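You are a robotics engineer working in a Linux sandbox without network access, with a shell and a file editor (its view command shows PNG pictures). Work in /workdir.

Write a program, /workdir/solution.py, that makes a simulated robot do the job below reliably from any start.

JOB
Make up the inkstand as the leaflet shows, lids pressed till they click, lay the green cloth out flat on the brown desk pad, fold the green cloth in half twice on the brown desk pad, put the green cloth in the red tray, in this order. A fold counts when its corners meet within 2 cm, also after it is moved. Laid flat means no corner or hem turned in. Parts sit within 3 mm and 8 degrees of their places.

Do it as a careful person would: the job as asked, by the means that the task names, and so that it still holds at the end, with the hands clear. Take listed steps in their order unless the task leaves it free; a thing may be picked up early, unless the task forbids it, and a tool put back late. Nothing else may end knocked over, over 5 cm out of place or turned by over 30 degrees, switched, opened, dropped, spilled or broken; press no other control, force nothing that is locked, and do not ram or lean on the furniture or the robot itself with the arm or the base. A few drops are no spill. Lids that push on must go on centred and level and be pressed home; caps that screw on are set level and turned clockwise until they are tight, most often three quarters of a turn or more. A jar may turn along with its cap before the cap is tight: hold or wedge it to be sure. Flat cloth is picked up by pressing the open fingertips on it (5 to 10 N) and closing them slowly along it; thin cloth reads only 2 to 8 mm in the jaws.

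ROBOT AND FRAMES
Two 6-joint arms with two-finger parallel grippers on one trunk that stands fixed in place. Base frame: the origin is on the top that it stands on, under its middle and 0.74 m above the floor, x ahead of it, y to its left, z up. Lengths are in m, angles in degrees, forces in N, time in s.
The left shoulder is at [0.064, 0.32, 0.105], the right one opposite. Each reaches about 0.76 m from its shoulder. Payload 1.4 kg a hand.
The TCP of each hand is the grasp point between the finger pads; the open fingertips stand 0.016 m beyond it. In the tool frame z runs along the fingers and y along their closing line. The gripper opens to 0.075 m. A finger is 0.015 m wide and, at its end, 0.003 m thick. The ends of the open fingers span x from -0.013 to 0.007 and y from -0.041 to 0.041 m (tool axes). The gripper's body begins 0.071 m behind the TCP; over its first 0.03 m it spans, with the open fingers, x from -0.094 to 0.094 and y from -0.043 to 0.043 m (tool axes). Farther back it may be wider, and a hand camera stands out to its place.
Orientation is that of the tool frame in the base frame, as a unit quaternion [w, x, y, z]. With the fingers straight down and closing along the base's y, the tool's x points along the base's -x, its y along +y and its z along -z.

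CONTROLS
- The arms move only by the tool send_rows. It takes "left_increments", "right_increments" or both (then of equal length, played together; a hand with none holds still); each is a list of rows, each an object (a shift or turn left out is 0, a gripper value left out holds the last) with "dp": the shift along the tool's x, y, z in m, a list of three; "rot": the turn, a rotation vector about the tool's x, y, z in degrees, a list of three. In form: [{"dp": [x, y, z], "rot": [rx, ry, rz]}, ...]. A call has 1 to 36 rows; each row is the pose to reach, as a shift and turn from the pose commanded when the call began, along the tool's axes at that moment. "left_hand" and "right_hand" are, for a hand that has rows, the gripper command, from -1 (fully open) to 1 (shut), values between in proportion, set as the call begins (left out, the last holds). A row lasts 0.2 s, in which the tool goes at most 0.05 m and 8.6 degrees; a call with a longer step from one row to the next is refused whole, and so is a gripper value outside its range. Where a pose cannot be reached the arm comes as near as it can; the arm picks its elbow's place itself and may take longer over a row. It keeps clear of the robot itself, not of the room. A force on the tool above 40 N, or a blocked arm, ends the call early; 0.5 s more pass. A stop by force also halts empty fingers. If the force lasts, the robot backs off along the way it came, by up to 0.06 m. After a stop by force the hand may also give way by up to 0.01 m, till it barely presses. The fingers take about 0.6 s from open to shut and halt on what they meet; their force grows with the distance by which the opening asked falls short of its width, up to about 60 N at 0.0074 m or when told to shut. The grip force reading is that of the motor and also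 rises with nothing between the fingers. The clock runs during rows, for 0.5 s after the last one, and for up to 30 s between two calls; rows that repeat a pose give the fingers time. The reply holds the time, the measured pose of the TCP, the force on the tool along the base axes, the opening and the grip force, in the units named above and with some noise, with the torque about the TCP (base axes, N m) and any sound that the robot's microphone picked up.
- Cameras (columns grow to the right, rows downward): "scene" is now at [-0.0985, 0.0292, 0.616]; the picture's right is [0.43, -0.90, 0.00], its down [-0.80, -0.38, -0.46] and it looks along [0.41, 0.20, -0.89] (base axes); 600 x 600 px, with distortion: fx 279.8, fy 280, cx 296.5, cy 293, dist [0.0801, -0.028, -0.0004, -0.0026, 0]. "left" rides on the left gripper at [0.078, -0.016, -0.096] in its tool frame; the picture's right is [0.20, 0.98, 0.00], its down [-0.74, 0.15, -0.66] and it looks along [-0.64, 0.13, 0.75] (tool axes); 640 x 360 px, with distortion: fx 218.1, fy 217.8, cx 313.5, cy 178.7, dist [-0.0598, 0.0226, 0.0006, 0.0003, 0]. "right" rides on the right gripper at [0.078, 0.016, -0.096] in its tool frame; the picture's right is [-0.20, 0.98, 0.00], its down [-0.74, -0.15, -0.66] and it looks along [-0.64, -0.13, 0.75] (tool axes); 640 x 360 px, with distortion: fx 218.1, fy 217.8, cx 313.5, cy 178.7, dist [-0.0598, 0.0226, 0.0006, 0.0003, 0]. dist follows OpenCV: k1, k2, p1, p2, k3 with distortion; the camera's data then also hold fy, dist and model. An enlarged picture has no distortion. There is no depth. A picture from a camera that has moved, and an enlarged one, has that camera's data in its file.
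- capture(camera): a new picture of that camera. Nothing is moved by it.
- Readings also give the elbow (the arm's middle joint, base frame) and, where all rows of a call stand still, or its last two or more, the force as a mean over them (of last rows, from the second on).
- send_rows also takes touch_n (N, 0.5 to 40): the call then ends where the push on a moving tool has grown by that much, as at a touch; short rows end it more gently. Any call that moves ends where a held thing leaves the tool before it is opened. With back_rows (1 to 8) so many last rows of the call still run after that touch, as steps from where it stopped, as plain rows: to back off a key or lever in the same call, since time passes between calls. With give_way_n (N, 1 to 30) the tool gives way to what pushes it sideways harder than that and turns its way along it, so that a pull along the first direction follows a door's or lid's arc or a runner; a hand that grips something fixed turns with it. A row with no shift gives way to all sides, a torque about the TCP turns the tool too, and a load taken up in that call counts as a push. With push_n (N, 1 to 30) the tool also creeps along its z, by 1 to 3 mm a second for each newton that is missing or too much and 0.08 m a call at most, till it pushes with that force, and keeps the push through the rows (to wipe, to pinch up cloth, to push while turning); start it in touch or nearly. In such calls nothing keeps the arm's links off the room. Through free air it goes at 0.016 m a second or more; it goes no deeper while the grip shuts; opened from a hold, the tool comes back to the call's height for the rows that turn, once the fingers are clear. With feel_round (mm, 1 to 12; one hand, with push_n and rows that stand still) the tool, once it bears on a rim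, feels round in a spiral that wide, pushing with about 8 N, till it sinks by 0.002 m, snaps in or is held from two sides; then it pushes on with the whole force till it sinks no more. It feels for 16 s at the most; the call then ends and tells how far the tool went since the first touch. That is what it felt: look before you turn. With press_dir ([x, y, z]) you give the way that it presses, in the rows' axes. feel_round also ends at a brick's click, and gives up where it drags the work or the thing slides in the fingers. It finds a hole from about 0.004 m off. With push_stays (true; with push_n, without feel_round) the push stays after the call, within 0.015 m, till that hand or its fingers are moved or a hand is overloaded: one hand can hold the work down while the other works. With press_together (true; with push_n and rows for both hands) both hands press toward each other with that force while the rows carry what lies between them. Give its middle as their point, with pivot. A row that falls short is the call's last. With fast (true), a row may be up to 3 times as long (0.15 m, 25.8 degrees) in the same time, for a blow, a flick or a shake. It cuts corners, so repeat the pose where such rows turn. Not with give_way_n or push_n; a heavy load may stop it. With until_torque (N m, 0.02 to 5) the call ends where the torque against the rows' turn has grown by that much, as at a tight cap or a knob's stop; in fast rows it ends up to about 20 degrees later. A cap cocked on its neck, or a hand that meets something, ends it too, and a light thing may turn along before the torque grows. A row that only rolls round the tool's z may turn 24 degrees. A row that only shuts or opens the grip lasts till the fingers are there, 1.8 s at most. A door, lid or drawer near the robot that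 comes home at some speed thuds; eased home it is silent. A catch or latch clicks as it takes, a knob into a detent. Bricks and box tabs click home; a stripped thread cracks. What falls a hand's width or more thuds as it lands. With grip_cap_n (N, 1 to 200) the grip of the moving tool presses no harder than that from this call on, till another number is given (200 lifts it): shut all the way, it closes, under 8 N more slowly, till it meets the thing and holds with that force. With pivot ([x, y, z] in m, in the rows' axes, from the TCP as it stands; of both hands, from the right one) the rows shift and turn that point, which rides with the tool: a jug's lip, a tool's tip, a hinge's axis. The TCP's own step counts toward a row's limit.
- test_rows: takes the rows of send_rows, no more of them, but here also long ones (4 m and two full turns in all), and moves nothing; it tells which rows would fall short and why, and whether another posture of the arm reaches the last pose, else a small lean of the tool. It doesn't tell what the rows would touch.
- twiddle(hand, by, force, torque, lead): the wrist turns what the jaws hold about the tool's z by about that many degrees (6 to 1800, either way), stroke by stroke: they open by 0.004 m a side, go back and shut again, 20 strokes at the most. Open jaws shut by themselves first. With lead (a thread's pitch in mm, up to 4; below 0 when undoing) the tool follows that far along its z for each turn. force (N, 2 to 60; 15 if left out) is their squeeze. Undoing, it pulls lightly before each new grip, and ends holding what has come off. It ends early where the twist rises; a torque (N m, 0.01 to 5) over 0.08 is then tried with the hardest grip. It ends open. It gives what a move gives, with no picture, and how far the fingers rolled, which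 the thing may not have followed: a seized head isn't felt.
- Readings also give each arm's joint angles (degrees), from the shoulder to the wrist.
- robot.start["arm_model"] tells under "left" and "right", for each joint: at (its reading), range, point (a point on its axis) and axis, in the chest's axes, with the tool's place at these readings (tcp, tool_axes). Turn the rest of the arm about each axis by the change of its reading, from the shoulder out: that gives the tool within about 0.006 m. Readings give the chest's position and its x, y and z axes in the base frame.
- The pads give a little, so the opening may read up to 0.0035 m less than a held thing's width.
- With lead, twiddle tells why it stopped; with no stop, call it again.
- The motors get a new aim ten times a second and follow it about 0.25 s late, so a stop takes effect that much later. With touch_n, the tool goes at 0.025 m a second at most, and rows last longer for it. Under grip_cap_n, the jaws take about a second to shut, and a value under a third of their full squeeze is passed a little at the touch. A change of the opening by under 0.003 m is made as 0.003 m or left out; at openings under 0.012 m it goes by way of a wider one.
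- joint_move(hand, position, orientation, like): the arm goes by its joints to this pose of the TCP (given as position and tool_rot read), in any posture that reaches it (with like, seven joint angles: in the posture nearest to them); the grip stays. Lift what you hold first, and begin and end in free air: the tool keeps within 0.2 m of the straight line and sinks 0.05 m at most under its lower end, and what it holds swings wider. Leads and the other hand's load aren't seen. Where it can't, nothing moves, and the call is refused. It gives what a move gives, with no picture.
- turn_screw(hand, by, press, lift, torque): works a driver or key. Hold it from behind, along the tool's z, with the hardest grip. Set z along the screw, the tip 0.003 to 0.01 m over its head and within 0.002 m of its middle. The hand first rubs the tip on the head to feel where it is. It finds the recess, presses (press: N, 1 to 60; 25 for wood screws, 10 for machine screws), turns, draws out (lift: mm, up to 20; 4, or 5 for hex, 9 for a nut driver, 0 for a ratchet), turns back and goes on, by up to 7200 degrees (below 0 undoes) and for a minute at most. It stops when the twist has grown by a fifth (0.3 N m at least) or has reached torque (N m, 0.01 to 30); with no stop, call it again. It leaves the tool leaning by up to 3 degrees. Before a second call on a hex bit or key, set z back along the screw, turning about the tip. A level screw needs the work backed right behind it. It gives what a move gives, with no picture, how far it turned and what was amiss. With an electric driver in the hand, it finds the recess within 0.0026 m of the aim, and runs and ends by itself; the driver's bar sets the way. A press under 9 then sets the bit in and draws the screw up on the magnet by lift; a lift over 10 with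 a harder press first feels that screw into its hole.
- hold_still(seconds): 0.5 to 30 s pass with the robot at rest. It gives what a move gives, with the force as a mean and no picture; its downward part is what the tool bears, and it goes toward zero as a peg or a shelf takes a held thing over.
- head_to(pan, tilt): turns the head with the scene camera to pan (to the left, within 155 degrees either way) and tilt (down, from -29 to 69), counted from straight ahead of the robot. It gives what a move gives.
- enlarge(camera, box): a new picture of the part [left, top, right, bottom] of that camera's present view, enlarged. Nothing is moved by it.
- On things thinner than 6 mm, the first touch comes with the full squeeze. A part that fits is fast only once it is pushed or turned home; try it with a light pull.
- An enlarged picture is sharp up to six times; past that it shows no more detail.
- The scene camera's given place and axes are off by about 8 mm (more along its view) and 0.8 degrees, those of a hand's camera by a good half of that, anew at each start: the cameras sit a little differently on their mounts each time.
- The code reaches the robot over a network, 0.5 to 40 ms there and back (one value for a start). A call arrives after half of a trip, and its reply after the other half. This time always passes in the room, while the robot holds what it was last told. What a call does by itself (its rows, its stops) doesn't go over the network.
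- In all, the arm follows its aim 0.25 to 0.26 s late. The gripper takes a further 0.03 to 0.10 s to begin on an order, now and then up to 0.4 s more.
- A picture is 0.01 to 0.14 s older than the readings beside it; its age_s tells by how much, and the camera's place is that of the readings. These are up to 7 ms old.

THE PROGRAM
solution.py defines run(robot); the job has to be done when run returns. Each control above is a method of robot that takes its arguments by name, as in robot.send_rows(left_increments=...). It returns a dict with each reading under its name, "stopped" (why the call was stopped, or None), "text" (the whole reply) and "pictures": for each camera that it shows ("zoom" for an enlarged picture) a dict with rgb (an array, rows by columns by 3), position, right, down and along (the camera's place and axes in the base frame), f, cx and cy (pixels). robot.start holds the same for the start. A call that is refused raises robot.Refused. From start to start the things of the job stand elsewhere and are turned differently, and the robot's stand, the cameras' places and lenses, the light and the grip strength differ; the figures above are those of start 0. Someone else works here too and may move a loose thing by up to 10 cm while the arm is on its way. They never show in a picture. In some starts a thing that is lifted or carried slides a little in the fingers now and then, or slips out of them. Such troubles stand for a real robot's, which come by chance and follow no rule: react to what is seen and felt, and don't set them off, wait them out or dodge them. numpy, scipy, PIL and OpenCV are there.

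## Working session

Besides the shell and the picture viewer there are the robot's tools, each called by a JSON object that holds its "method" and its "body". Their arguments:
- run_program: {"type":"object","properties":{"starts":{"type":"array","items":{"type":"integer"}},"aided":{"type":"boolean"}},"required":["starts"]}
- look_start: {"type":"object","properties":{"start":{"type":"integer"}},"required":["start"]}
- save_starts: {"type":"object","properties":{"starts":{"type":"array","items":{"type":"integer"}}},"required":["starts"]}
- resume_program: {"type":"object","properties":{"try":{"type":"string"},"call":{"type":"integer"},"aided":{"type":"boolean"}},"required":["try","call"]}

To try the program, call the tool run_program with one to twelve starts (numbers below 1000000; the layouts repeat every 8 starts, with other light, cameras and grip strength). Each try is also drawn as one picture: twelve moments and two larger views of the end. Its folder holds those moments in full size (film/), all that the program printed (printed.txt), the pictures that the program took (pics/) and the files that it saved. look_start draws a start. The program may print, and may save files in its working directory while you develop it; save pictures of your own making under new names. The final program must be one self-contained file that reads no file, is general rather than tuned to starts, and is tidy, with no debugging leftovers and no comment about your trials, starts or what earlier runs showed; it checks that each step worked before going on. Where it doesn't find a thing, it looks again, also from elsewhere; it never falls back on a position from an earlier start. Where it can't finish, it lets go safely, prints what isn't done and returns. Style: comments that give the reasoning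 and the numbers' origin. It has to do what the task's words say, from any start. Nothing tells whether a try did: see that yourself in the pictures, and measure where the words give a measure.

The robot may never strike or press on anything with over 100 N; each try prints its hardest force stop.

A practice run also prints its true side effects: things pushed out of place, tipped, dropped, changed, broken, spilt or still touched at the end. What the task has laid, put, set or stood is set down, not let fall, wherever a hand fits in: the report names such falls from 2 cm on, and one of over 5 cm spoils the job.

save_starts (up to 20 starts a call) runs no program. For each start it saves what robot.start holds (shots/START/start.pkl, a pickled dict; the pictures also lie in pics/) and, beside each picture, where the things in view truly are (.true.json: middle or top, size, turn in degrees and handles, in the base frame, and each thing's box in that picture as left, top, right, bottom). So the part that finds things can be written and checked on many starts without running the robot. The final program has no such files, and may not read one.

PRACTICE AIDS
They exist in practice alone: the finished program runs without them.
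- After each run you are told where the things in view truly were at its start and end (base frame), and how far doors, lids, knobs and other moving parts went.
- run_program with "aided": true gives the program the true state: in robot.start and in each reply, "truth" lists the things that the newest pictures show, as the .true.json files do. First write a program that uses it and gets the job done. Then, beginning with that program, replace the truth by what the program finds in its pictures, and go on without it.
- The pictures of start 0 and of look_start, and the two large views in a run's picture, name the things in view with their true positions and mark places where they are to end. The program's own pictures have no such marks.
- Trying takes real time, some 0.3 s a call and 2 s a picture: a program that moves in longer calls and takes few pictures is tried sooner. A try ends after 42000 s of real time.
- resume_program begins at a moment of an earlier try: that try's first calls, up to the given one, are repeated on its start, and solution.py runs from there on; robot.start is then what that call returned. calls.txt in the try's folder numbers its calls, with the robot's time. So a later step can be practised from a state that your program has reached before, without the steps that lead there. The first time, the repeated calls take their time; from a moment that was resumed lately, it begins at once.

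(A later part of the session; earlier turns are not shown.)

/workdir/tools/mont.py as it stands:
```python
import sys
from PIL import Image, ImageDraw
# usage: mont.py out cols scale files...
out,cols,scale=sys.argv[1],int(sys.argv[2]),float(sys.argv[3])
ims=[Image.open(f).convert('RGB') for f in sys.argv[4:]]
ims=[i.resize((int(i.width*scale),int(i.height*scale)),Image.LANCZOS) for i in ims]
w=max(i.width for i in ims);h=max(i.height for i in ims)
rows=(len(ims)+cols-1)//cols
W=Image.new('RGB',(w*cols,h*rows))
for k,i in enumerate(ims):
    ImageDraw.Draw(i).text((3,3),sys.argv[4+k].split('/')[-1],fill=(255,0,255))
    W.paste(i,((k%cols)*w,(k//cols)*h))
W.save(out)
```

View /workdir/pics/m.png

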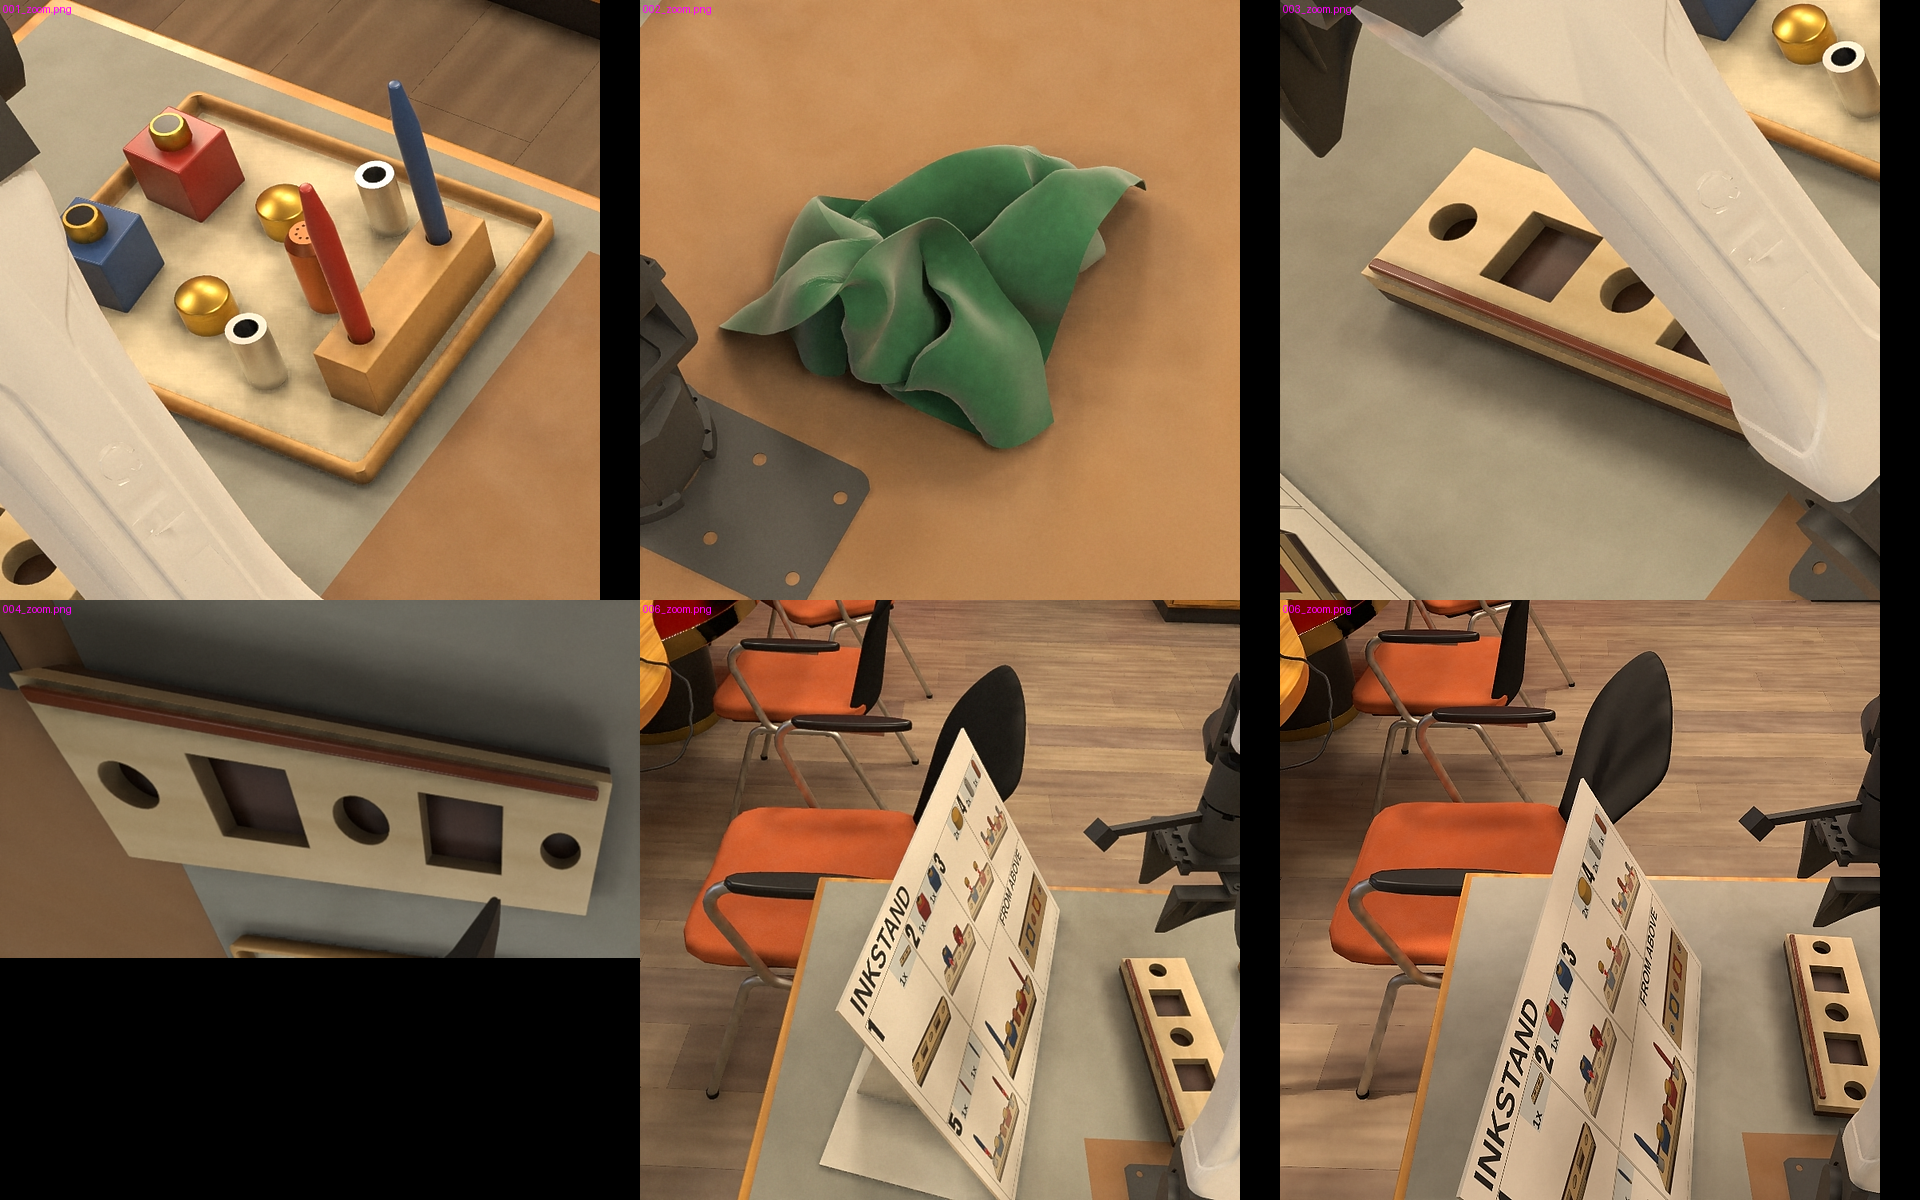

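```bash
cd /workdir && cat > solution.py <<'EOF'
import numpy as np, time
from scipy.spatial.transform import Rotation as Rot
def q2R(q): return Rot.from_quat([q[1],q[2],q[3],q[0]]).as_matrix()
def down(yaw): return Rot.from_euler('z',yaw,degrees=True).as_matrix()@np.diag([-1.,1,-1])
class Arm:
    def __init__(s,robot,side):
        s.robot=robot;s.side=side
        s.p=np.array(robot.start[side+'_position']);s.R=q2R(robot.start[side+'_tool_rot'])
    def go(s,p,R,step=0.03,turn=7,hold=2,**kw):
        p=np.array(p);d=s.R.T@(p-s.p);rv=Rot.from_matrix(s.R.T@R).as_rotvec(degrees=True)
        n=max(1,int(np.ceil(max(np.linalg.norm(d)/step,np.linalg.norm(rv)/turn))))
        rows=[{'dp':list(d*min(1,k/n)),'rot':list(rv*min(1,k/n))} for k in range(1,n+1+hold)]
        t=time.time()
        r=s.robot.send_rows(**{s.side+'_increments':rows},**kw)
        s.p=p;s.R=R
        print('go',p,'->',r[s.side+'_position'],np.round(Rot.from_matrix(q2R(r[s.side+'_tool_rot'])@R.T).as_rotvec(degrees=True),2),r[s.side+'_ft_force'],r[s.side+'_joint angles'],r['stopped'],list(r['pictures']),round(time.time()-t,1))
        return r
def run(robot):
    L=Arm(robot,'left')
    r=L.go([0.15,0.58,0.22],down(0))
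    print(r['text'])
    L.go([0.15,0.58,0.22],down(90))
    L.go([0.10,0.56,0.22],down(165))
    r=robot.capture(camera='left')
    print(r['text'],r.keys())
    robot.enlarge(camera='left',box=[130,100,500,310])
    for b in ([140,130,330,240],[310,130,500,240],[140,200,330,310],[310,200,500,310]):
        robot.enlarge(camera='left',box=b)
EOF
```

```text
(no output)
```

{"method": "run_program", "body": {"starts": [0], "aided": true}}

```text
start 0: the program ran to its end; ended at 4 s after 9 calls; force stops 0; side effects: none; picture: runs/004_start0/film.png
truly, at the start (base frame, m): inkstand base middle [0.11, 0.538, 0.015], turned 94.0 degrees; inkwell middle [0.278, 0.631, 0.027], turned 97.0 degrees; pen socket middle [0.375, 0.525, 0.022], turned 92.0 degrees; desk pen middle [0.355, 0.474, 0.066], turned 92.0 degrees; inkwell middle [0.35, 0.634, 0.027], turned 88.0 degrees; pen socket middle [0.259, 0.522, 0.022], turned 92.0 degrees; desk pen middle [0.283, 0.471, 0.066], turned 92.0 degrees; sand shaker middle [0.317, 0.524, 0.028], turned 92.0 degrees; inkwell lid middle [0.351, 0.574, 0.015], turned 92.0 degrees; inkwell lid middle [0.279, 0.571, 0.015], turned 92.0 degrees; green cloth middle [0.185, 0.217, 0.025], its own corners [[0.276, 0.157, 0.006], [0.256, 0.236, 0.001], [0.128, 0.3, 0.001], [0.152, 0.144, 0.001]], 18% lying open; brown desk pad top [0.2, 0.215, 0.0], turned 90.0 degrees; red tray inside top [0.235, -0.137, 0.005], turned 90.0 degrees; inkstand leaflet middle [-0.139, 0.569, 0.133], turned 78.0 degrees; red tray middle [0.235, -0.137, 0.011], turned 90.0 degrees; inkstand parts tray middle [0.316, 0.558, 0.019], turned 92.0 degrees
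truly, at the end (base frame, m): inkstand base middle [0.11, 0.538, 0.015], turned 94.0 degrees; inkwell middle [0.278, 0.631, 0.027], turned 97.0 degrees; pen socket middle [0.375, 0.525, 0.022], turned 92.0 degrees; desk pen middle [0.355, 0.474, 0.066], turned 92.0 degrees; inkwell middle [0.35, 0.634, 0.027], turned 88.0 degrees; pen socket middle [0.259, 0.522, 0.022], turned 92.0 degrees; desk pen middle [0.283, 0.471, 0.066], turned 92.0 degrees; sand shaker middle [0.317, 0.524, 0.028], turned 92.0 degrees; inkwell lid middle [0.351, 0.574, 0.015], turned 92.0 degrees; inkwell lid middle [0.279, 0.571, 0.015], turned 92.0 degrees; green cloth middle [0.185, 0.217, 0.025], its own corners [[0.276, 0.157, 0.006], [0.256, 0.236, 0.001], [0.128, 0.3, 0.001], [0.152, 0.144, 0.001]], 18% lying open; brown desk pad top [0.2, 0.215, 0.0], turned 90.0 degrees; red tray inside top [0.235, -0.137, 0.005], turned 90.0 degrees; inkstand leaflet middle [-0.139, 0.569, 0.133], turned 78.0 degrees; red tray middle [0.235, -0.137, 0.011], turned 90.0 degrees; inkstand parts tray middle [0.316, 0.558, 0.019], turned 92.0 degrees
go [0.15 0.58 0.22] -> [0.1183, 0.6117, 0.1727] [0.34 0.11 0.  ] [0.1, -0.3, -2.0] [-71.7, 13.1, 0.0, 79.0, 87.6, 90.2, -71.7] None [] 0.9
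t: 1.1
left_position: [0.1183, 0.6117, 0.1727]
left_tool_rot: [-0.001, 0.0, 1.0, 0.003]
left_ft_force: [0.1, -0.3, -2.0]
left_wrist_torque: [0.01, 0.0, 0.0]
left_width: 0.0751
left_finger_force: 0.1
left_joint angles: [-71.7, 13.1, 0.0, 79.0, 87.6, 90.2, -71.7]
left_elbow: [0.0851, 0.376, 0.3622]
left hand out of reach, approached as far as the arm can: row 3 (row 3: joint 4 at its end (1 is at the shoulder); short by 0.013 m and 0.0 degrees)
right_position: [0.3989, -0.2976, 0.131]
right_tool_rot: [0.003, 0.0, 1.0, 0.002]
right_ft_force: [0.6, 0.2, -0.2]
right_wrist_torque: [-0.01, 0.02, -0.02]
right_width: 0.0751
right_finger_force: 0.1
right_joint angles: [0.3, 24.9, 0.0, 72.8, 82.1, 89.8, 0.3]
right_elbow: [0.1909, -0.299, 0.3451]
left joints allow a turn about the tool's z of: [40.0, -10.0]
chest position: [0.0001, 0.0001, 0.1051]
chest axes: [[1.0, 0.0, 0.0], [0.0, 1.0, 0.0], [0.0, 0.0, 1.0]]
head pan, tilt: [25.5, 62.9]
go [0.15 0.58 0.22] -> [0.1177, 0.6106, 0.1728] [  0.86   0.34 -69.49] [-0.9, -2.7, -1.7] [-73.1, 15.5, 0.0, 75.9, 87.7, 90.0, -52.6] None [] 1.0
go [0.1  0.56 0.22] -> [0.1121, 0.6175, 0.1703] [   0.72    1.07 -130.92] [-0.5, -3.5, -1.1] [-75.5, 18.3, 0.0, 72.7, 88.0, 90.1, -41.4] None [] 0.9
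taken dict_keys(['stopped', 'text', 'taken', 'truth', 'pictures'])
```

```bash
cd /workdir && cat > tools/kin0.py <<'EOF'
import pickle,numpy as np
from scipy.spatial.transform import Rotation as Rot
np.set_printoptions(precision=4,suppress=True,linewidth=200)
def fk(m,q):
    T=np.eye(4);pts=[];axs=[]
    for i in range(7):
        a=np.array(m['axis'][i]);p=np.array(m['point'][i])
        pts.append(T[:3,:3]@p+T[:3,3]);axs.append(T[:3,:3]@a)
        if np.linalg.norm(a)==0: continue
        R=Rot.from_rotvec(a/np.linalg.norm(a)*(q[i]-m['at'][i]),degrees=True).as_matrix()
        S=np.eye(4);S[:3,:3]=R;S[:3,3]=p-R@p
        T=T@S
    return T[:3,:3]@m['tcp']+T[:3,3],T[:3,:3]@np.array(m['tool_axes']).T,np.array(pts),np.array(axs)
for side in('left','right'):
  A=[]
  for s in range(16):
    d=pickle.load(open(f'shots/{s}/start.pkl','rb'))
    m=d['arm_model'][side]
    A.append(fk(m,[0,0,0,90,0,90,0]))
  print(side)
  for k in range(4):
    X=np.array([a[k] for a in A]); print(X.mean(0)); print('sd',X.std(0).max())
EOF
python3 tools/kin0.py
```

```text
left
[0.5653 0.3    0.28  ]
sd 7.751572270832417e-05
[[ 0.  0.  1.]
 [-0.  1. -0.]
 [-1. -0.  0.]]
sd 0.00010835089129285153
[[ 0.06    0.3    -0.0409]
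 [ 0.08    0.3    -0.    ]
 [ 0.08    0.3    -0.    ]
 [ 0.08    0.3     0.264 ]
 [ 0.325   0.3     0.324 ]
 [ 0.399   0.3     0.3635]
 [ 0.4343  0.3     0.324 ]]
sd 5.5096055250876976e-05
[[ 0.  0. -1.]
 [-0.  1.  0.]
 [ 0.  0.  0.]
 [-0.  1. -0.]
 [-0.  1. -0.]
 [ 0. -0.  1.]
 [-1.  0. -0.]]
sd 0.00010286136813619906
right
[ 0.5653 -0.3     0.28  ]
sd 4.9149236096453165e-05
[[-0.  0.  1.]
 [-0.  1. -0.]
 [-1. -0. -0.]]
sd 7.7872969330908e-05
[[ 0.06   -0.3    -0.0409]
 [ 0.08   -0.3     0.    ]
 [ 0.08   -0.3     0.    ]
 [ 0.08   -0.3     0.264 ]
 [ 0.325  -0.3     0.324 ]
 [ 0.399  -0.3     0.3635]
 [ 0.4343 -0.3     0.324 ]]
sd 5.6302516213108254e-05
[[ 0.  0.  1.]
 [-0.  1.  0.]
 [ 0.  0.  0.]
 [-0.  1.  0.]
 [-0.  1.  0.]
 [-0. -0. -1.]
 [ 1. -0. -0.]]
sd 7.721215400873542e-05
```

View /workdir/runs/004_start0/film.png

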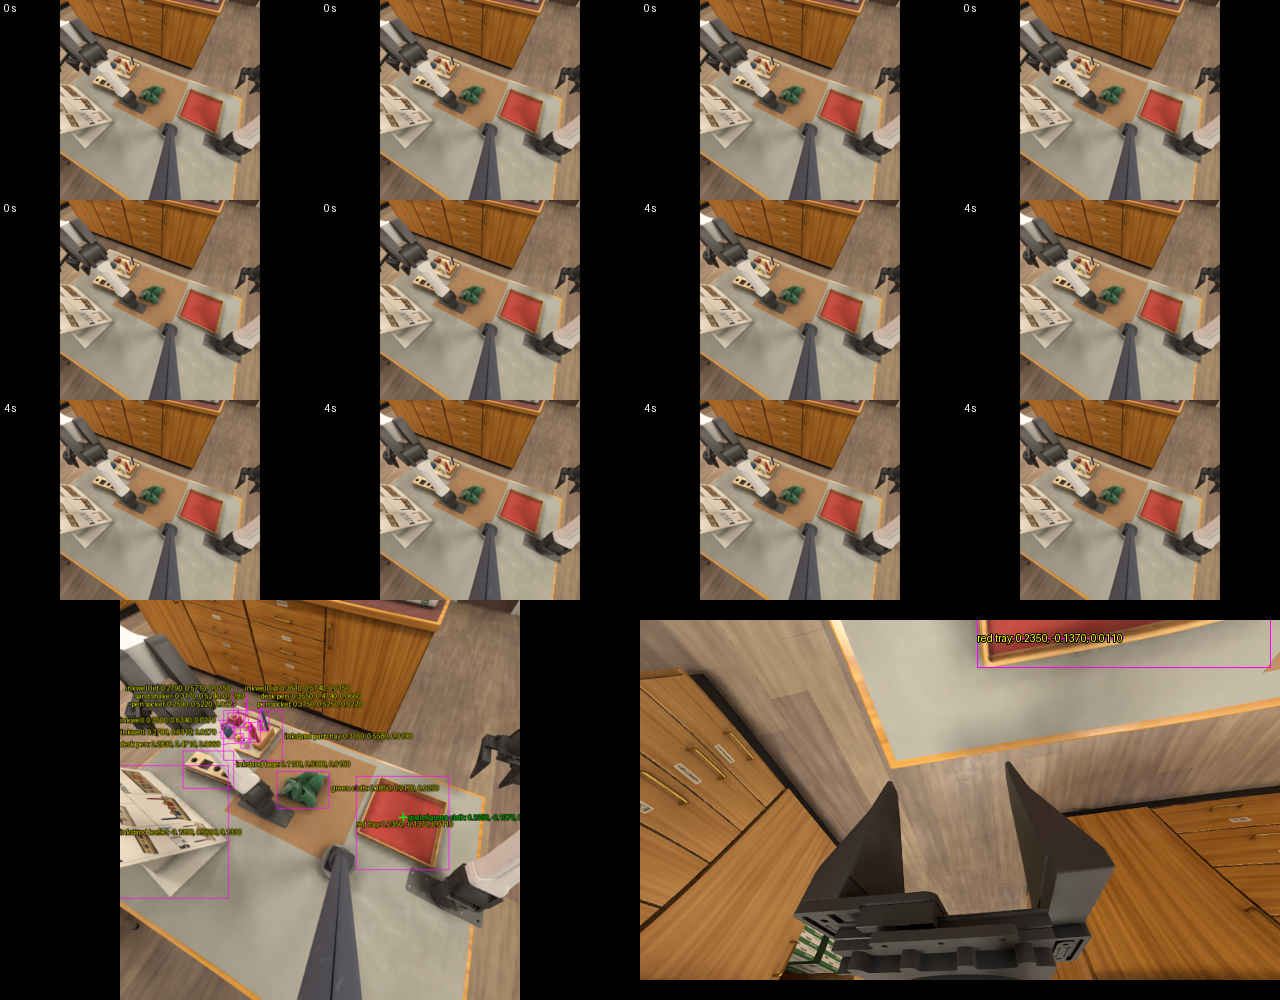

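```bash
cd /workdir && mkdir -p src && cat > src/kin.py <<'EOF'
import numpy as np
from scipy.spatial.transform import Rotation as Rot

def rot(axis, deg):
    return Rot.from_euler(axis, deg, degrees=True).as_matrix()
def turn(vec):
    return Rot.from_rotvec(np.asarray(vec, float), degrees=True).as_matrix()
def turn_of(R):
    return Rot.from_matrix(R).as_rotvec(degrees=True)
def quat_matrix(q):
    return Rot.from_quat([q[1], q[2], q[3], q[0]]).as_matrix()
def wrap(a, period=360.0):
    return (a + period / 2) % period - period / 2
def down(yaw, pitch=0.0, roll=0.0):
    """Fingers down, camera looking toward heading yaw; pitch>0 swings the fingertips toward that heading."""
    return rot('z', yaw) @ rot('y', -pitch) @ rot('x', roll) @ np.diag([-1.0, 1.0, -1.0])

FOOT = {'left': np.array([0.06, 0.30, 0.105]), 'right': np.array([0.06, -0.30, 0.105])}
SHOULDER_OUT, UPPER, FORE, WRIST = 0.02, 0.264, np.hypot(0.245, 0.06), 0.074
FORE_KINK = np.degrees(np.arctan2(0.06, 0.245))
TCP_FROM_WRIST = np.array([0.044, 0.0, 0.1663])
LIMITS = np.array([[-148, 173], [-88, 118], [2, 175], [-88, 88], [2, 178], [-118, 118]], float)

def ik(side, p, R):
    sgn = 1.0 if side == 'right' else -1.0
    w = np.asarray(p) - R @ TCP_FROM_WRIST - FOOT[side]
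    az = np.degrees(np.arctan2(w[1], w[0]))
    Ra = rot('z', -az) @ R
    z = Ra[:, 2]
    swing = np.degrees(np.arcsin(np.clip(z[1], -1, 1)))
    pitch = np.degrees(np.arctan2(-z[2], z[0]))
    if pitch < -90: pitch += 360
    r = np.hypot(w[0], w[1]) - SHOULDER_OUT - WRIST * np.cos(np.radians(pitch))
    h = w[2] + WRIST * np.sin(np.radians(pitch))
    d = np.hypot(r, h)
    if d >= UPPER + FORE or d < 0.03:
        return None
    bend = np.degrees(np.arccos((d * d - UPPER ** 2 - FORE ** 2) / (2 * UPPER * FORE)))
    q2 = np.degrees(np.arctan2(r, h) - np.arccos((d * d + UPPER ** 2 - FORE ** 2) / (2 * UPPER * d)))
    q3 = bend + FORE_KINK
    q4 = pitch - q2 - q3 + 90
    y = (rot('y', pitch) @ rot('z', swing)).T @ Ra[:, 1]
    roll = np.degrees(np.arctan2(y[2], y[1]))
    return np.array([sgn * az, q2, q3, q4, 90 - sgn * swing, sgn * roll])

def fk(side, q):
    sgn = 1.0 if side == 'right' else -1.0
    R = rot('z', sgn * q[0]); p = FOOT[side] + R @ [SHOULDER_OUT, 0, 0]; pts=[p]
    R = R @ rot('y', q[1]); p = p + R @ [0, 0, UPPER]; pts.append(p)
    R = R @ rot('y', q[2] - 90); p = p + R @ [0.245, 0, 0.06]; pts.append(p)
    R = R @ rot('y', q[3]); p = p + R @ [WRIST, 0, 0]; pts.append(p)
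    R = R @ rot('z', sgn * (90 - q[4])) @ rot('x', sgn * q[5]) @ rot('y', 90)
    return p + R @ TCP_FROM_WRIST, R, pts

def margin(side, p, R):
    q = ik(side, p, R)
    if q is None: return -99.0
    return float(min(np.min(q - LIMITS[:, 0]), np.min(LIMITS[:, 1] - q), q[2]-FORE_KINK-10))
EOF
cd src && python3 -c "
from kin import *
import pickle
np.set_printoptions(precision=2,suppress=True,linewidth=200)
for s in (0,3,6,7):
  d=pickle.load(open(f'../shots/{s}/start.pkl','rb'))
  for side in('left','right'):
    q=ik(side,d[side+'_position'],quat_matrix(d[side+'_tool_rot']))
    print(q,d[side+'_joint angles'],(fk(side,q)[0]-d[side+'_position'])*1000)
for name,f in [('yaw0',lambda:down(0)),('yaw90',lambda:down(90)),('pitch15',lambda:down(0,15)),('pitch30',lambda:down(0,30)),('pitch50',lambda:down(0,50)),('pitch-20',lambda:down(0,-20))]:
  print(name, 'r=',np.arange(0.04,0.76,0.04))
  for z in (0.0,0.05,0.1,0.15,0.2,0.25,0.3,0.4):
    print(z,''.join('%4d'%margin('right',FOOT['right']*[1,1,0]+[r,0,z],f()) for r in np.arange(0.04,0.76,0.04)))
"
```

```text
[-78.27  16.72  83.82  79.03  90.21 -78.15] [-78.3, 16.8, 0.0, 83.8, 79.1, 90.2, -78.1] [0. 0. 0.]
[ 0.23 24.78 72.87 82.01 89.77  0.23] [0.3, 24.9, 0.0, 72.8, 82.1, 89.8, 0.3] [ 0.  0. -0.]
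[-63.42   3.17  99.09  77.64  90.31 -63.77] [-63.5, 3.2, 0.0, 99.1, 77.6, 90.3, -63.8] [ 0.  0. -0.]
[ 0.22 24.94 72.11 82.84 89.77  0.33] [0.2, 24.9, 0.0, 72.2, 82.8, 89.8, 0.4] [ 0.  0. -0.]
[-62.11  21.11  81.59  77.15  90.46 -62.  ] [-62.1, 21.1, 0.0, 81.6, 77.2, 90.5, -62.1] [0. 0. 0.]
[ 0.16 24.99 72.55 82.57 89.77  0.39] [0.2, 24.9, 0.0, 72.6, 82.5, 89.8, 0.4] [ 0.  0. -0.]
[-78.24  16.64  85.32  77.59  90.09 -78.12] [-78.2, 16.7, 0.0, 85.2, 77.7, 90.1, -78.1] [ 0. -0.  0.]
[ 0.22 24.83 73.99 80.96 89.77  0.33] [0.3, 24.8, 0.0, 74.0, 80.9, 89.8, 0.4] [ 0. -0. -0.]
yaw0 r= [0.04 0.08 0.12 0.16 0.2  0.24 0.28 0.32 0.36 0.4  0.44 0.48 0.52 0.56 0.6  0.64 0.68 0.72]
0.0   14  19  26  33  42  41  39  35  31  25  16 -99 -99 -99 -99 -99 -99 -99
0.05   11  19  25  28  29  29  28  25  21  15   4 -99 -99 -99 -99 -99 -99 -99
0.1    1   8  13  16  17  18  17  14  10   3 -99 -99 -99 -99 -99 -99 -99 -99
0.15   -8  -2   1   4   6   6   5   2  -2 -13 -99 -99 -99 -99 -99 -99 -99 -99
0.2  -17 -12  -8  -6  -4  -4  -6 -10 -20 -99 -99 -99 -99 -99 -99 -99 -99 -99
0.25  -26 -22 -19 -17 -16 -17 -21 -99 -99 -99 -99 -99 -99 -99 -99 -99 -99 -99
0.3  -37 -34 -31 -31 -32 -37 -99 -99 -99 -99 -99 -99 -99 -99 -99 -99 -99 -99
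0.4  -99 -99 -99 -99 -99 -99 -99 -99 -99 -99 -99 -99 -99 -99 -99 -99 -99 -99
yaw90 r= [0.04 0.08 0.12 0.16 0.2  0.24 0.28 0.32 0.36 0.4  0.44 0.48 0.52 0.56 0.6  0.64 0.68 0.72]
0.0   12  15  20  26  33  38  36  35  34  31  25  17 -99 -99 -99 -99 -99 -99
0.05    5  13  20  25  28  29  29  28  25  21  15   5 -99 -99 -99 -99 -99 -99
0.1   -3   2   8  13  16  17  18  17  14  10   3 -99 -99 -99 -99 -99 -99 -99
0.15  -12  -7  -1   2   5   6   6   5   3  -1 -12 -99 -99 -99 -99 -99 -99 -99
0.2  -20 -16 -12  -8  -6  -4  -4  -6 -10 -19 -99 -99 -99 -99 -99 -99 -99 -99
0.25  -29 -26 -22 -19 -17 -16 -17 -21 -33 -99 -99 -99 -99 -99 -99 -99 -99 -99
0.3  -40 -36 -33 -31 -31 -32 -37 -99 -99 -99 -99 -99 -99 -99 -99 -99 -99 -99
0.4  -99 -99 -99 -99 -99 -99 -99 -99 -99 -99 -99 -99 -99 -99 -99 -99 -99 -99
pitch15 r= [0.04 0.08 0.12 0.16 0.2  0.24 0.28 0.32 0.36 0.4  0.44 0.48 0.52 0.56 0.6  0.64 0.68 0.72]
0.0   12  13  17  22  29  37  46  54  52  48  43  36  18 -99 -99 -99 -99 -99
0.05    8  20  27  32  38  43  44  43  41  38  33  26  -6 -99 -99 -99 -99 -99
0.1    1  10  18  24  28  31  32  32  30  27  22  12 -99 -99 -99 -99 -99 -99
0.15   -5   2   8  13  17  20  21  20  19  15   8 -99 -99 -99 -99 -99 -99 -99
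0.2  -12  -6   0   3   6   8   9   8   6   0 -99 -99 -99 -99 -99 -99 -99 -99
0.25  -20 -15 -10  -6  -4  -2  -3  -5 -10 -99 -99 -99 -99 -99 -99 -99 -99 -99
0.3  -30 -25 -21 -18 -17 -17 -19 -99 -99 -99 -99 -99 -99 -99 -99 -99 -99 -99
0.4  -99 -99 -99 -99 -99 -99 -99 -99 -99 -99 -99 -99 -99 -99 -99 -99 -99 -99
pitch30 r= [0.04 0.08 0.12 0.16 0.2  0.24 0.28 0.32 0.36 0.4  0.44 0.48 0.52 0.56 0.6  0.64 0.68 0.72]
0.0  -62   7   9  12  16  23  31  39  48  58  68  64  54  36   1 -99 -99 -99
0.05  -62  14  21  23  26  32  39  46  55  60  58  54  47  26 -99 -99 -99 -99
0.1  -62  12  23  32  37  42  48  50  50  49  47  43  36   7 -99 -99 -99 -99
0.15  -62   6  15  22  28  33  36  38  39  38  35  31  18 -99 -99 -99 -99 -99
0.2  -62   0   7  13  18  22  25  27  27  26  23  16 -99 -99 -99 -99 -99 -99
0.25  -62  -7   0   4   8  12  14  15  15  12   6 -99 -99 -99 -99 -99 -99 -99
0.3  -69 -15 -10  -5  -2   0   1   1  -1 -99 -99 -99 -99 -99 -99 -99 -99 -99
0.4  -99 -99 -99 -99 -99 -99 -99 -99 -99 -99 -99 -99 -99 -99 -99 -99 -99 -99
pitch50 r= [0.04 0.08 0.12 0.16 0.2  0.24 0.28 0.32 0.36 0.4  0.44 0.48 0.52 0.56 0.6  0.64 0.68 0.72]
0.0  -62 -62 -18   0   0   4  11  18  27  36  46  56  67  70  56  38   6 -99
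0.05  -62 -62  -4  11  11  14  19  25  33  41  51  61  72  66  51  31 -99 -99
0.1  -62 -62   6  17  23  25  29  34  41  49  58  68  71  58  42  19 -99 -99
0.15  -62 -62  14  23  33  37  40  45  51  58  67  67  62  48  30 -99 -99 -99
0.2  -62 -62  18  27  35  42  48  52  55  57  57  56  50  34   7 -99 -99 -99
0.25  -62 -68  12  20  27  33  38  41  44  45  45  43  33   9 -99 -99 -99 -99
0.3  -73 -77   6  12  18  23  27  30  32  33  32  27  -2 -99 -99 -99 -99 -99
0.4  -99-101 -14  -9  -4   0   1   1 -99 -99 -99 -99 -99 -99 -99 -99 -99 -99
pitch-20 r= [0.04 0.08 0.12 0.16 0.2  0.24 0.28 0.32 0.36 0.4  0.44 0.48 0.52 0.56 0.6  0.64 0.68 0.72]
0.0   21  29  30  28  25  21  17  10   2 -15 -99 -99 -99 -99 -99 -99 -99 -99
0.05   13  16  17  16  14  11   7   1  -7 -99 -99 -99 -99 -99 -99 -99 -99 -99
0.1    0   3   4   4   3   1  -3  -9 -21 -99 -99 -99 -99 -99 -99 -99 -99 -99
0.15  -11  -8  -6  -6  -7 -10 -14 -22 -99 -99 -99 -99 -99 -99 -99 -99 -99 -99
0.2  -22 -19 -18 -17 -19 -22 -28 -99 -99 -99 -99 -99 -99 -99 -99 -99 -99 -99
0.25  -33 -30 -29 -29 -32 -37 -99 -99 -99 -99 -99 -99 -99 -99 -99 -99 -99 -99
0.3  -44 -42 -42 -44 -50 -99 -99 -99 -99 -99 -99 -99 -99 -99 -99 -99 -99 -99
0.4  -99 -99 -99 -99 -99 -99 -99 -99 -99 -99 -99 -99 -99 -99 -99 -99 -99 -99
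```

```bash
cd /workdir && cat > src/arm0.py <<'EOF'
import time
np.set_printoptions(precision=4,suppress=True,linewidth=200)
class Arm:
    def __init__(s,robot,side):
        s.robot=robot;s.side=side
        s.p=np.array(robot.start[side+'_position']);s.R=quat_matrix(robot.start[side+'_tool_rot'])
    def send(s,poses,**kw):
        rows=[{'dp':list(map(float,s.R.T@(p-s.p))),'rot':list(map(float,turn_of(s.R.T@R)))} for p,R in poses]
        t=time.time()
        if 'hand' in kw: kw[s.side+'_hand']=kw.pop('hand')
        r=s.robot.send_rows(**{s.side+'_increments':rows},**kw)
        s.p,s.R=poses[-1];s.r=r
        extra=[l for l in r['text'].split('\n') if not l.startswith(('left_','right_','chest','head','t:'))]
        print('t',r['t'],'go',s.p,'err',np.round((r[s.side+'_position']-s.p)*1000,1),np.round(turn_of(quat_matrix(r[s.side+'_tool_rot'])@s.R.T),2),'F',r[s.side+'_ft_force'],'w',r[s.side+'_width'],r[s.side+'_finger_force'],r['stopped'],extra,round(time.time()-t,1))
        return r
    def line(s,p,R=None,step=0.03,turnstep=7,hold=2,**kw):
        R=s.R if R is None else R
        p=np.array(p,float);rv=turn_of(s.R.T@R)
        n=max(1,int(np.ceil(max(np.linalg.norm(p-s.p)/step,np.linalg.norm(rv)/turnstep))))
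        return s.send([(s.p+(p-s.p)*min(1,k/n),s.R@turn(rv*min(1,k/n))) for k in range(1,n+1+hold)],**kw)
    def swing(s,p,R,hold=2,**kw):
        assert margin(s.side,p,R)>0,(margin(s.side,p,R),ik(s.side,p,R))
        a=ik(s.side,s.p,s.R);b=ik(s.side,p,R)
        for n in range(2,200):
            P=[fk(s.side,a+(b-a)*k/n)[:2] for k in range(n+1)]
            if all(np.linalg.norm(u[0]-v[0])<0.035 and np.linalg.norm(turn_of(u[1].T@v[1]))<7 for u,v in zip(P,P[1:])): break
        P=P[1:]+[P[-1]]*hold
        for k in range(0,len(P),22): r=s.send(P[k:k+22],**kw)
        return r
EOF
cat > src/exp.py <<'EOF'
def run(robot):
    L=Arm(robot,'left')
    L.swing([0.13,0.60,0.22],down(70,20))
    L.swing([0.10,0.56,0.26],down(165,35,-15))
    r=robot.capture(camera='left')
    robot.enlarge(camera='left',box=[130,0,500,210])
    for b in ([140,0,330,110],[310,0,500,110],[140,90,330,200],[310,90,500,200]):
        robot.enlarge(camera='left',box=b)
    L.swing([0.13,0.60,0.22],down(70,20))
    L.swing([0.17,0.56,0.12],down(0,10))
    robot.capture(camera='left')
    robot.enlarge(camera='left',box=[130,0,500,210])
    L.swing([0.25,0.56,0.19],down(30,25))
    L.swing([0.34,0.60,0.19],down(40,25))
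    robot.capture(camera='left')
    robot.enlarge(camera='left',box=[130,0,500,210])
    robot.capture(camera='scene')
EOF
cd src && python3 -c "
from kin import *
for r in (-30,-15,0,15,30): print(r,ik('left',[0.10,0.56,0.26],down(165,35,r)))"; cat kin.py arm0.py exp.py > ../solution.py
```

```text
-30 [-69.26601701 -23.03254692  98.94482284  71.82226447 122.97010141
  76.29070141]
-15 [-67.8412907   -8.14897353  82.85820221  91.94155904 125.58901385
  88.10274079]
0 [-68.30675857   6.97472499  66.24668624 111.4442544  124.72701988
  98.15283756]
15 [-69.85185976  22.39818348  48.54328241 130.29547952 121.90910306
 106.03806835]
30 [-72.02555156  40.69081262  24.42698395 151.39101815 118.041908
 112.04980089]
```

```bash
cd /workdir/src && sed -i 's/down(165,35,-15)/down(165,35,-25)/' exp.py && cat kin.py arm0.py exp.py > ../solution.py
```

```text
(no output)
```

{"method": "run_program", "body": {"starts": [0], "aided": true}}

```text
start 0: the program ran to its end; ended at 17 s after 17 calls; force stops 0; side effects: none; picture: runs/005_start0/film.png
truly, at the start (base frame, m): inkstand base middle [0.11, 0.538, 0.015], turned 94.0 degrees; inkwell middle [0.278, 0.631, 0.027], turned 97.0 degrees; pen socket middle [0.375, 0.525, 0.022], turned 92.0 degrees; desk pen middle [0.355, 0.474, 0.066], turned 92.0 degrees; inkwell middle [0.35, 0.634, 0.027], turned 88.0 degrees; pen socket middle [0.259, 0.522, 0.022], turned 92.0 degrees; desk pen middle [0.283, 0.471, 0.066], turned 92.0 degrees; sand shaker middle [0.317, 0.524, 0.028], turned 92.0 degrees; inkwell lid middle [0.351, 0.574, 0.015], turned 92.0 degrees; inkwell lid middle [0.279, 0.571, 0.015], turned 92.0 degrees; green cloth middle [0.185, 0.217, 0.025], its own corners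 [[0.276, 0.157, 0.006], [0.256, 0.236, 0.001], [0.128, 0.3, 0.001], [0.152, 0.144, 0.001]], 18% lying open; brown desk pad top [0.2, 0.215, 0.0], turned 90.0 degrees; red tray inside top [0.235, -0.137, 0.005], turned 90.0 degrees; inkstand leaflet middle [-0.139, 0.569, 0.133], turned 78.0 degrees; red tray middle [0.235, -0.137, 0.011], turned 90.0 degrees; inkstand parts tray middle [0.316, 0.558, 0.019], turned 92.0 degrees
truly, at the end (base frame, m): inkstand base middle [0.11, 0.538, 0.015], turned 94.0 degrees; inkwell middle [0.278, 0.631, 0.027], turned 97.0 degrees; pen socket middle [0.375, 0.525, 0.022], turned 92.0 degrees; desk pen middle [0.355, 0.474, 0.066], turned 92.0 degrees; inkwell middle [0.35, 0.634, 0.027], turned 88.0 degrees; pen socket middle [0.259, 0.522, 0.022], turned 92.0 degrees; desk pen middle [0.283, 0.471, 0.066], turned 92.0 degrees; sand shaker middle [0.317, 0.524, 0.028], turned 92.0 degrees; inkwell lid middle [0.351, 0.574, 0.015], turned 92.0 degrees; green cloth middle [0.185, 0.217, 0.025], its own corners [[0.276, 0.157, 0.006], [0.256, 0.236, 0.001], [0.128, 0.3, 0.001], [0.152, 0.144, 0.001]], 18% lying open; brown desk pad top [0.2, 0.215, 0.0], turned 90.0 degrees; red tray inside top [0.235, -0.137, 0.005], turned 90.0 degrees; inkstand parts tray middle [0.316, 0.558, 0.019], turned 92.0 degrees; red tray middle [0.235, -0.137, 0.011], turned 90.0 degrees
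t 3.1 go [0.13 0.6  0.22] err [-0.8  0.6 -0.2] [ 0.06  0.22 -0.06] F [0.7, 1.9, 0.7] w 0.0751 0.1 None ["left joints allow a turn about the tool's z of: [110.0, -130.0]"] 2.4
t 6.7 go [0.1  0.56 0.26] err [-0.7 -0.1 -0.2] [-0.13 -0.11  0.01] F [1.6, 1.4, 2.6] w 0.0751 0.0 None ["left joints allow a turn about the tool's z of: [220.0, -30.0]"] 2.6
t 10.3 go [0.13 0.6  0.22] err [-0.3 -0.2  0. ] [0.27 0.04 0.25] F [0.4, -1.8, -1.3] w 0.0751 0.1 None ["left joints allow a turn about the tool's z of: [110.0, -130.0]"] 2.7
t 13.4 go [0.17 0.56 0.12] err [-0.2 -0.1 -0.3] [-0.14  0.02  0.33] F [0.6, 2.4, 1.2] w 0.0751 0.0 None ["left joints allow a turn about the tool's z of: [50.0, -190.0]"] 2.3
t 15.3 go [0.25 0.56 0.19] err [-1.2 -0.6 -0.9] [-0.27 -0.04 -0.39] F [-0.4, -1.1, -1.6] w 0.0751 0.2 None ["left joints allow a turn about the tool's z of: [90.0, -150.0]"] 1.5
t 16.9 go [0.34 0.6  0.19] err [ 0.4 -0.7  0.8] [-0.26 -0.15 -0.3 ] F [-2.2, -3.6, -3.1] w 0.0751 0.1 None ["left joints allow a turn about the tool's z of: [110.0, -130.0]"] 1.1
```

```bash
cd /workdir && ls runs/005_start0/pics/*.png; python3 tools/mont.py pics/m.png 3 1 $(ls runs/005_start0/pics/*.png | grep -v 000_ | grep -v scene)
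```

```text
runs/005_start0/pics/000_left.png
runs/005_start0/pics/000_right.png
runs/005_start0/pics/000_scene.png
runs/005_start0/pics/004_left.png
runs/005_start0/pics/005_zoom.png
runs/005_start0/pics/006_zoom.png
runs/005_start0/pics/007_zoom.png
runs/005_start0/pics/008_zoom.png
runs/005_start0/pics/009_zoom.png
runs/005_start0/pics/013_left.png
runs/005_start0/pics/014_zoom.png
runs/005_start0/pics/017_left.png
runs/005_start0/pics/018_zoom.png
runs/005_start0/pics/019_scene.png
```

View /workdir/pics/m.png

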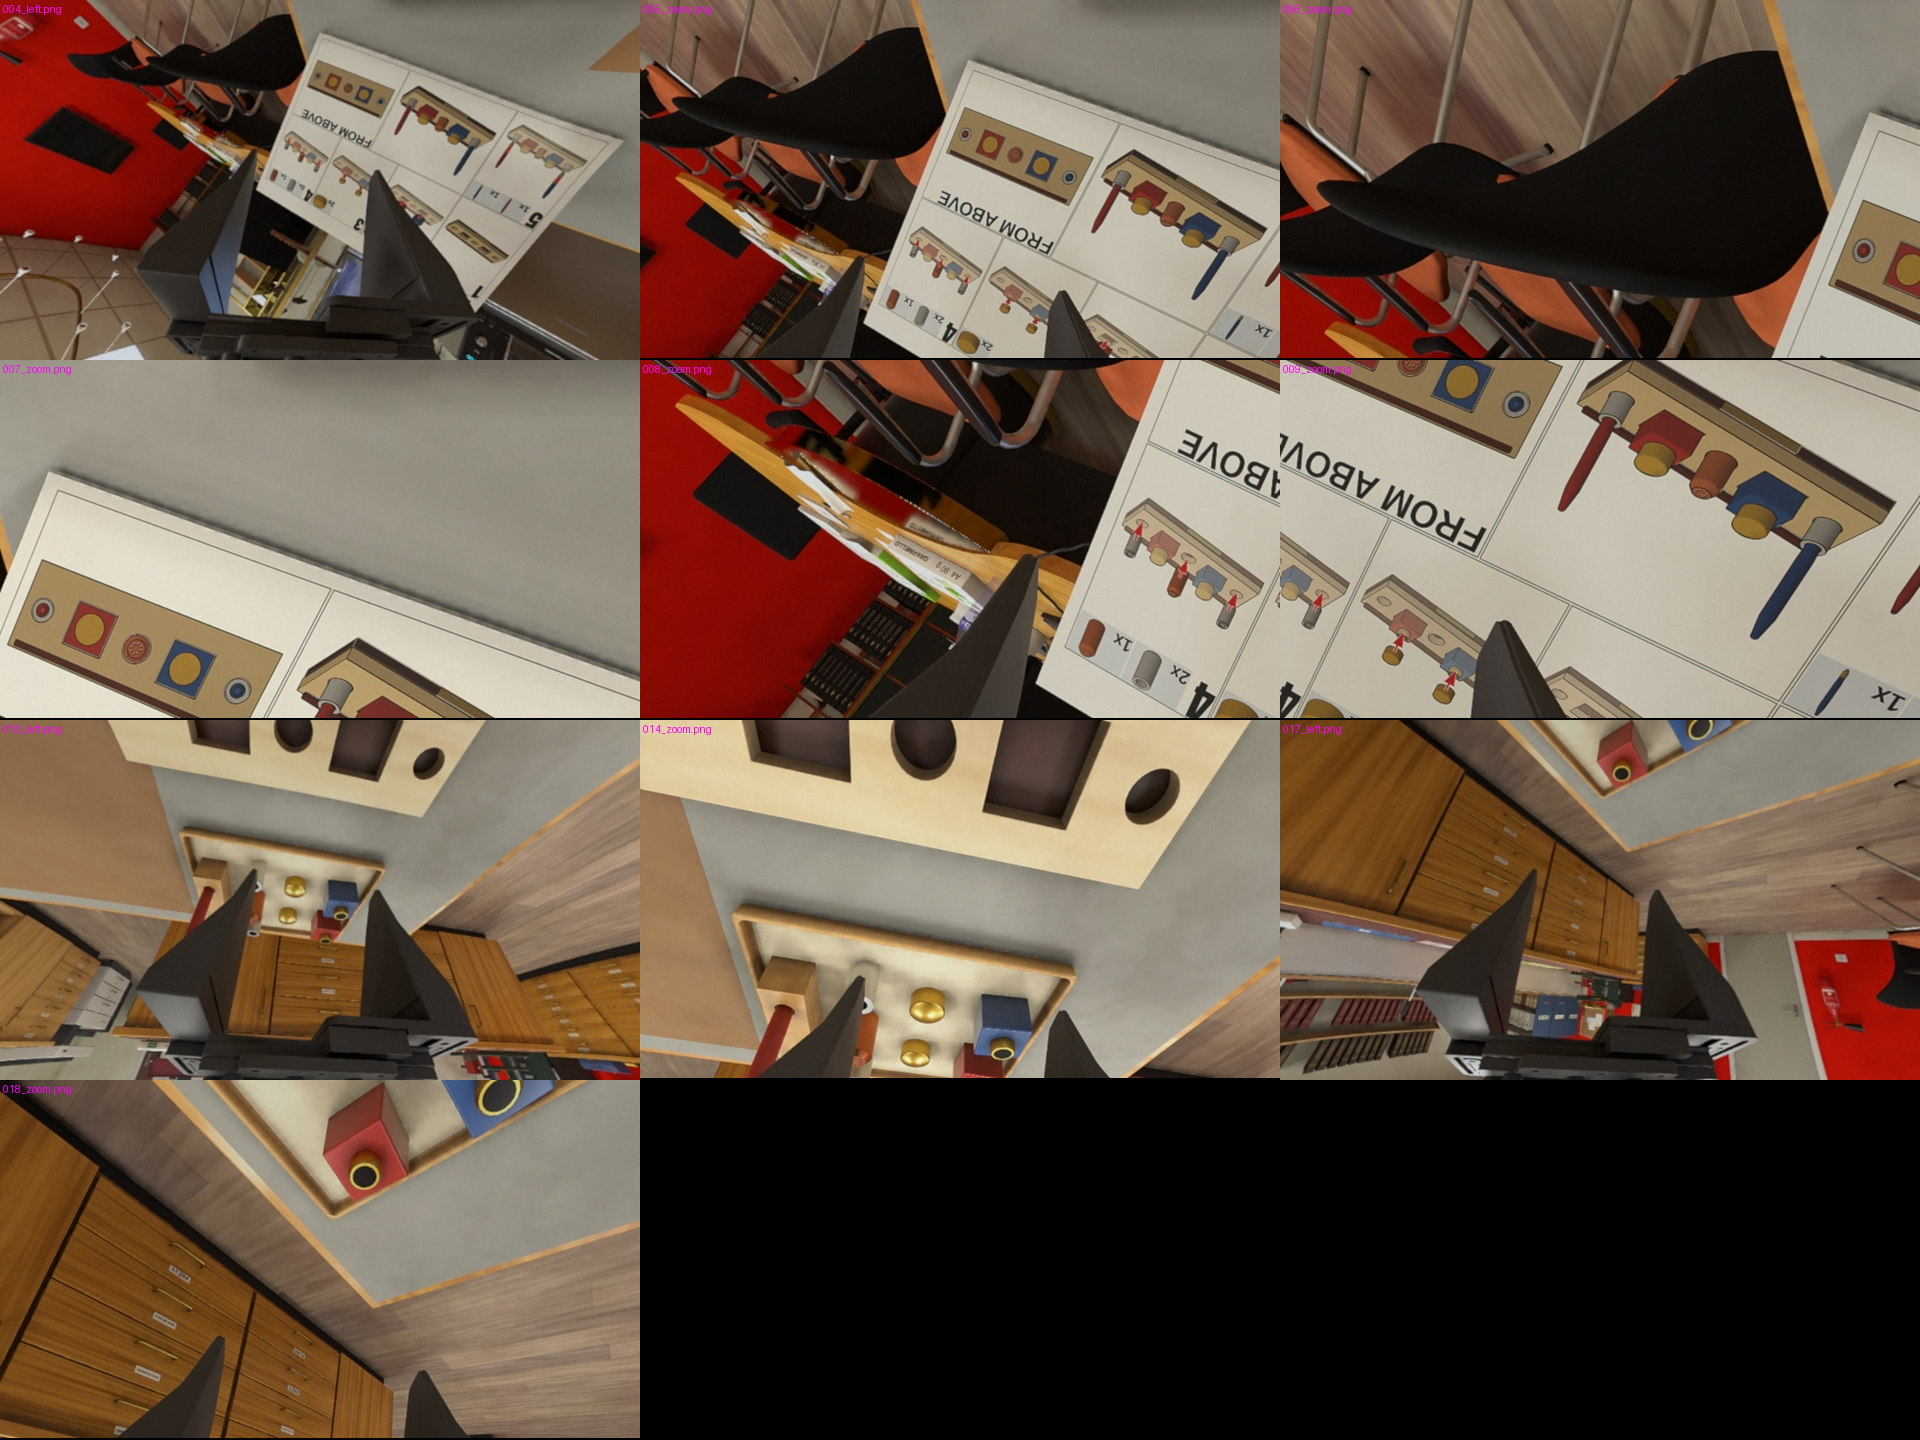

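```bash
cd /workdir
cat >> src/arm0.py <<'EOF'
    def sync(s):
        s.p=np.array(s.r[s.side+'_position']);s.R=quat_matrix(s.r[s.side+'_tool_rot'])
def proj(c,P):
    d=np.asarray(P)-c['position'];z=d@c['along']
    return np.stack([c['cx']+c['f']*(d@c['right'])/z,c['cy']+c['f']*(d@c['down'])/z],-1)
SC={}
def shot(robot,P=(0.24,0.19,0.03),half=110,tag=''):
    if 'c' not in SC: SC['c']=robot.capture(camera='scene')['pictures']['scene']
    u=proj(SC['c'],P)
    r=robot.enlarge(camera='scene',box=[int(u[0]-half),int(u[1]-half),int(u[0]+half),int(u[1]+half)])
    T=r.get('truth') or []
    if isinstance(T,dict): T=T.get('things',T)
    for t in T:
        if t['name']=='green cloth': print('   CLOTH',tag,t.get('own_corners'),t.get('lies_open'),t.get('top_z'),[k for k in t if k not in('name','centre','corners','top_z','own_corners','lies_open','box')])
    return r
EOF
cat > src/exp.py <<'EOF'
def run(robot):
    L=Arm(robot,'left');R=Arm(robot,'right')
    R.swing([0.27,0.165,0.12],down(65,25),hand=0.0)
    shot(robot)
    robot.capture(camera='right')
    R.line([0.268,0.165,0.05])
    R.line([0.268,0.165,-0.005],step=0.005,touch_n=5,hold=0);R.sync()
    robot.capture(camera='right')
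    R.send([(R.p,R.R)]*3,push_n=7);R.sync()
    R.send([(R.p,R.R)]*6,push_n=7,hand=1.0);R.sync()
    robot.capture(camera='right')
    R.line([0.268,0.165,0.1]);R.sync()
    shot(robot)
    R.swing([0.25,0.17,0.30],down(65,65))
    shot(robot,(0.24,0.19,0.15),150)
    R.swing([0.25,0.17,0.48],down(65,95))
    shot(robot,(0.24,0.19,0.25),150)
    L.swing([0.3,0.45,0.22],down(-80,40,30))
    robot.capture(camera='left')
EOF
cd src; python3 -c "
from kin import *
print(margin('right',[0.27,0.165,0.12],down(65,25)),margin('right',[0.25,0.17,0.30],down(65,65)),margin('right',[0.25,0.17,0.48],down(65,95)),ik('left',[0.3,0.45,0.22],down(-80,40,30)))"; cat kin.py arm0.py exp.py > ../solution.py
```

```text
21.52644004231389 51.83074591399608 40.589683554774794 [ -52.61456351   -4.19992319   93.18960393   91.78224235   41.56537341
 -121.82139193]
```

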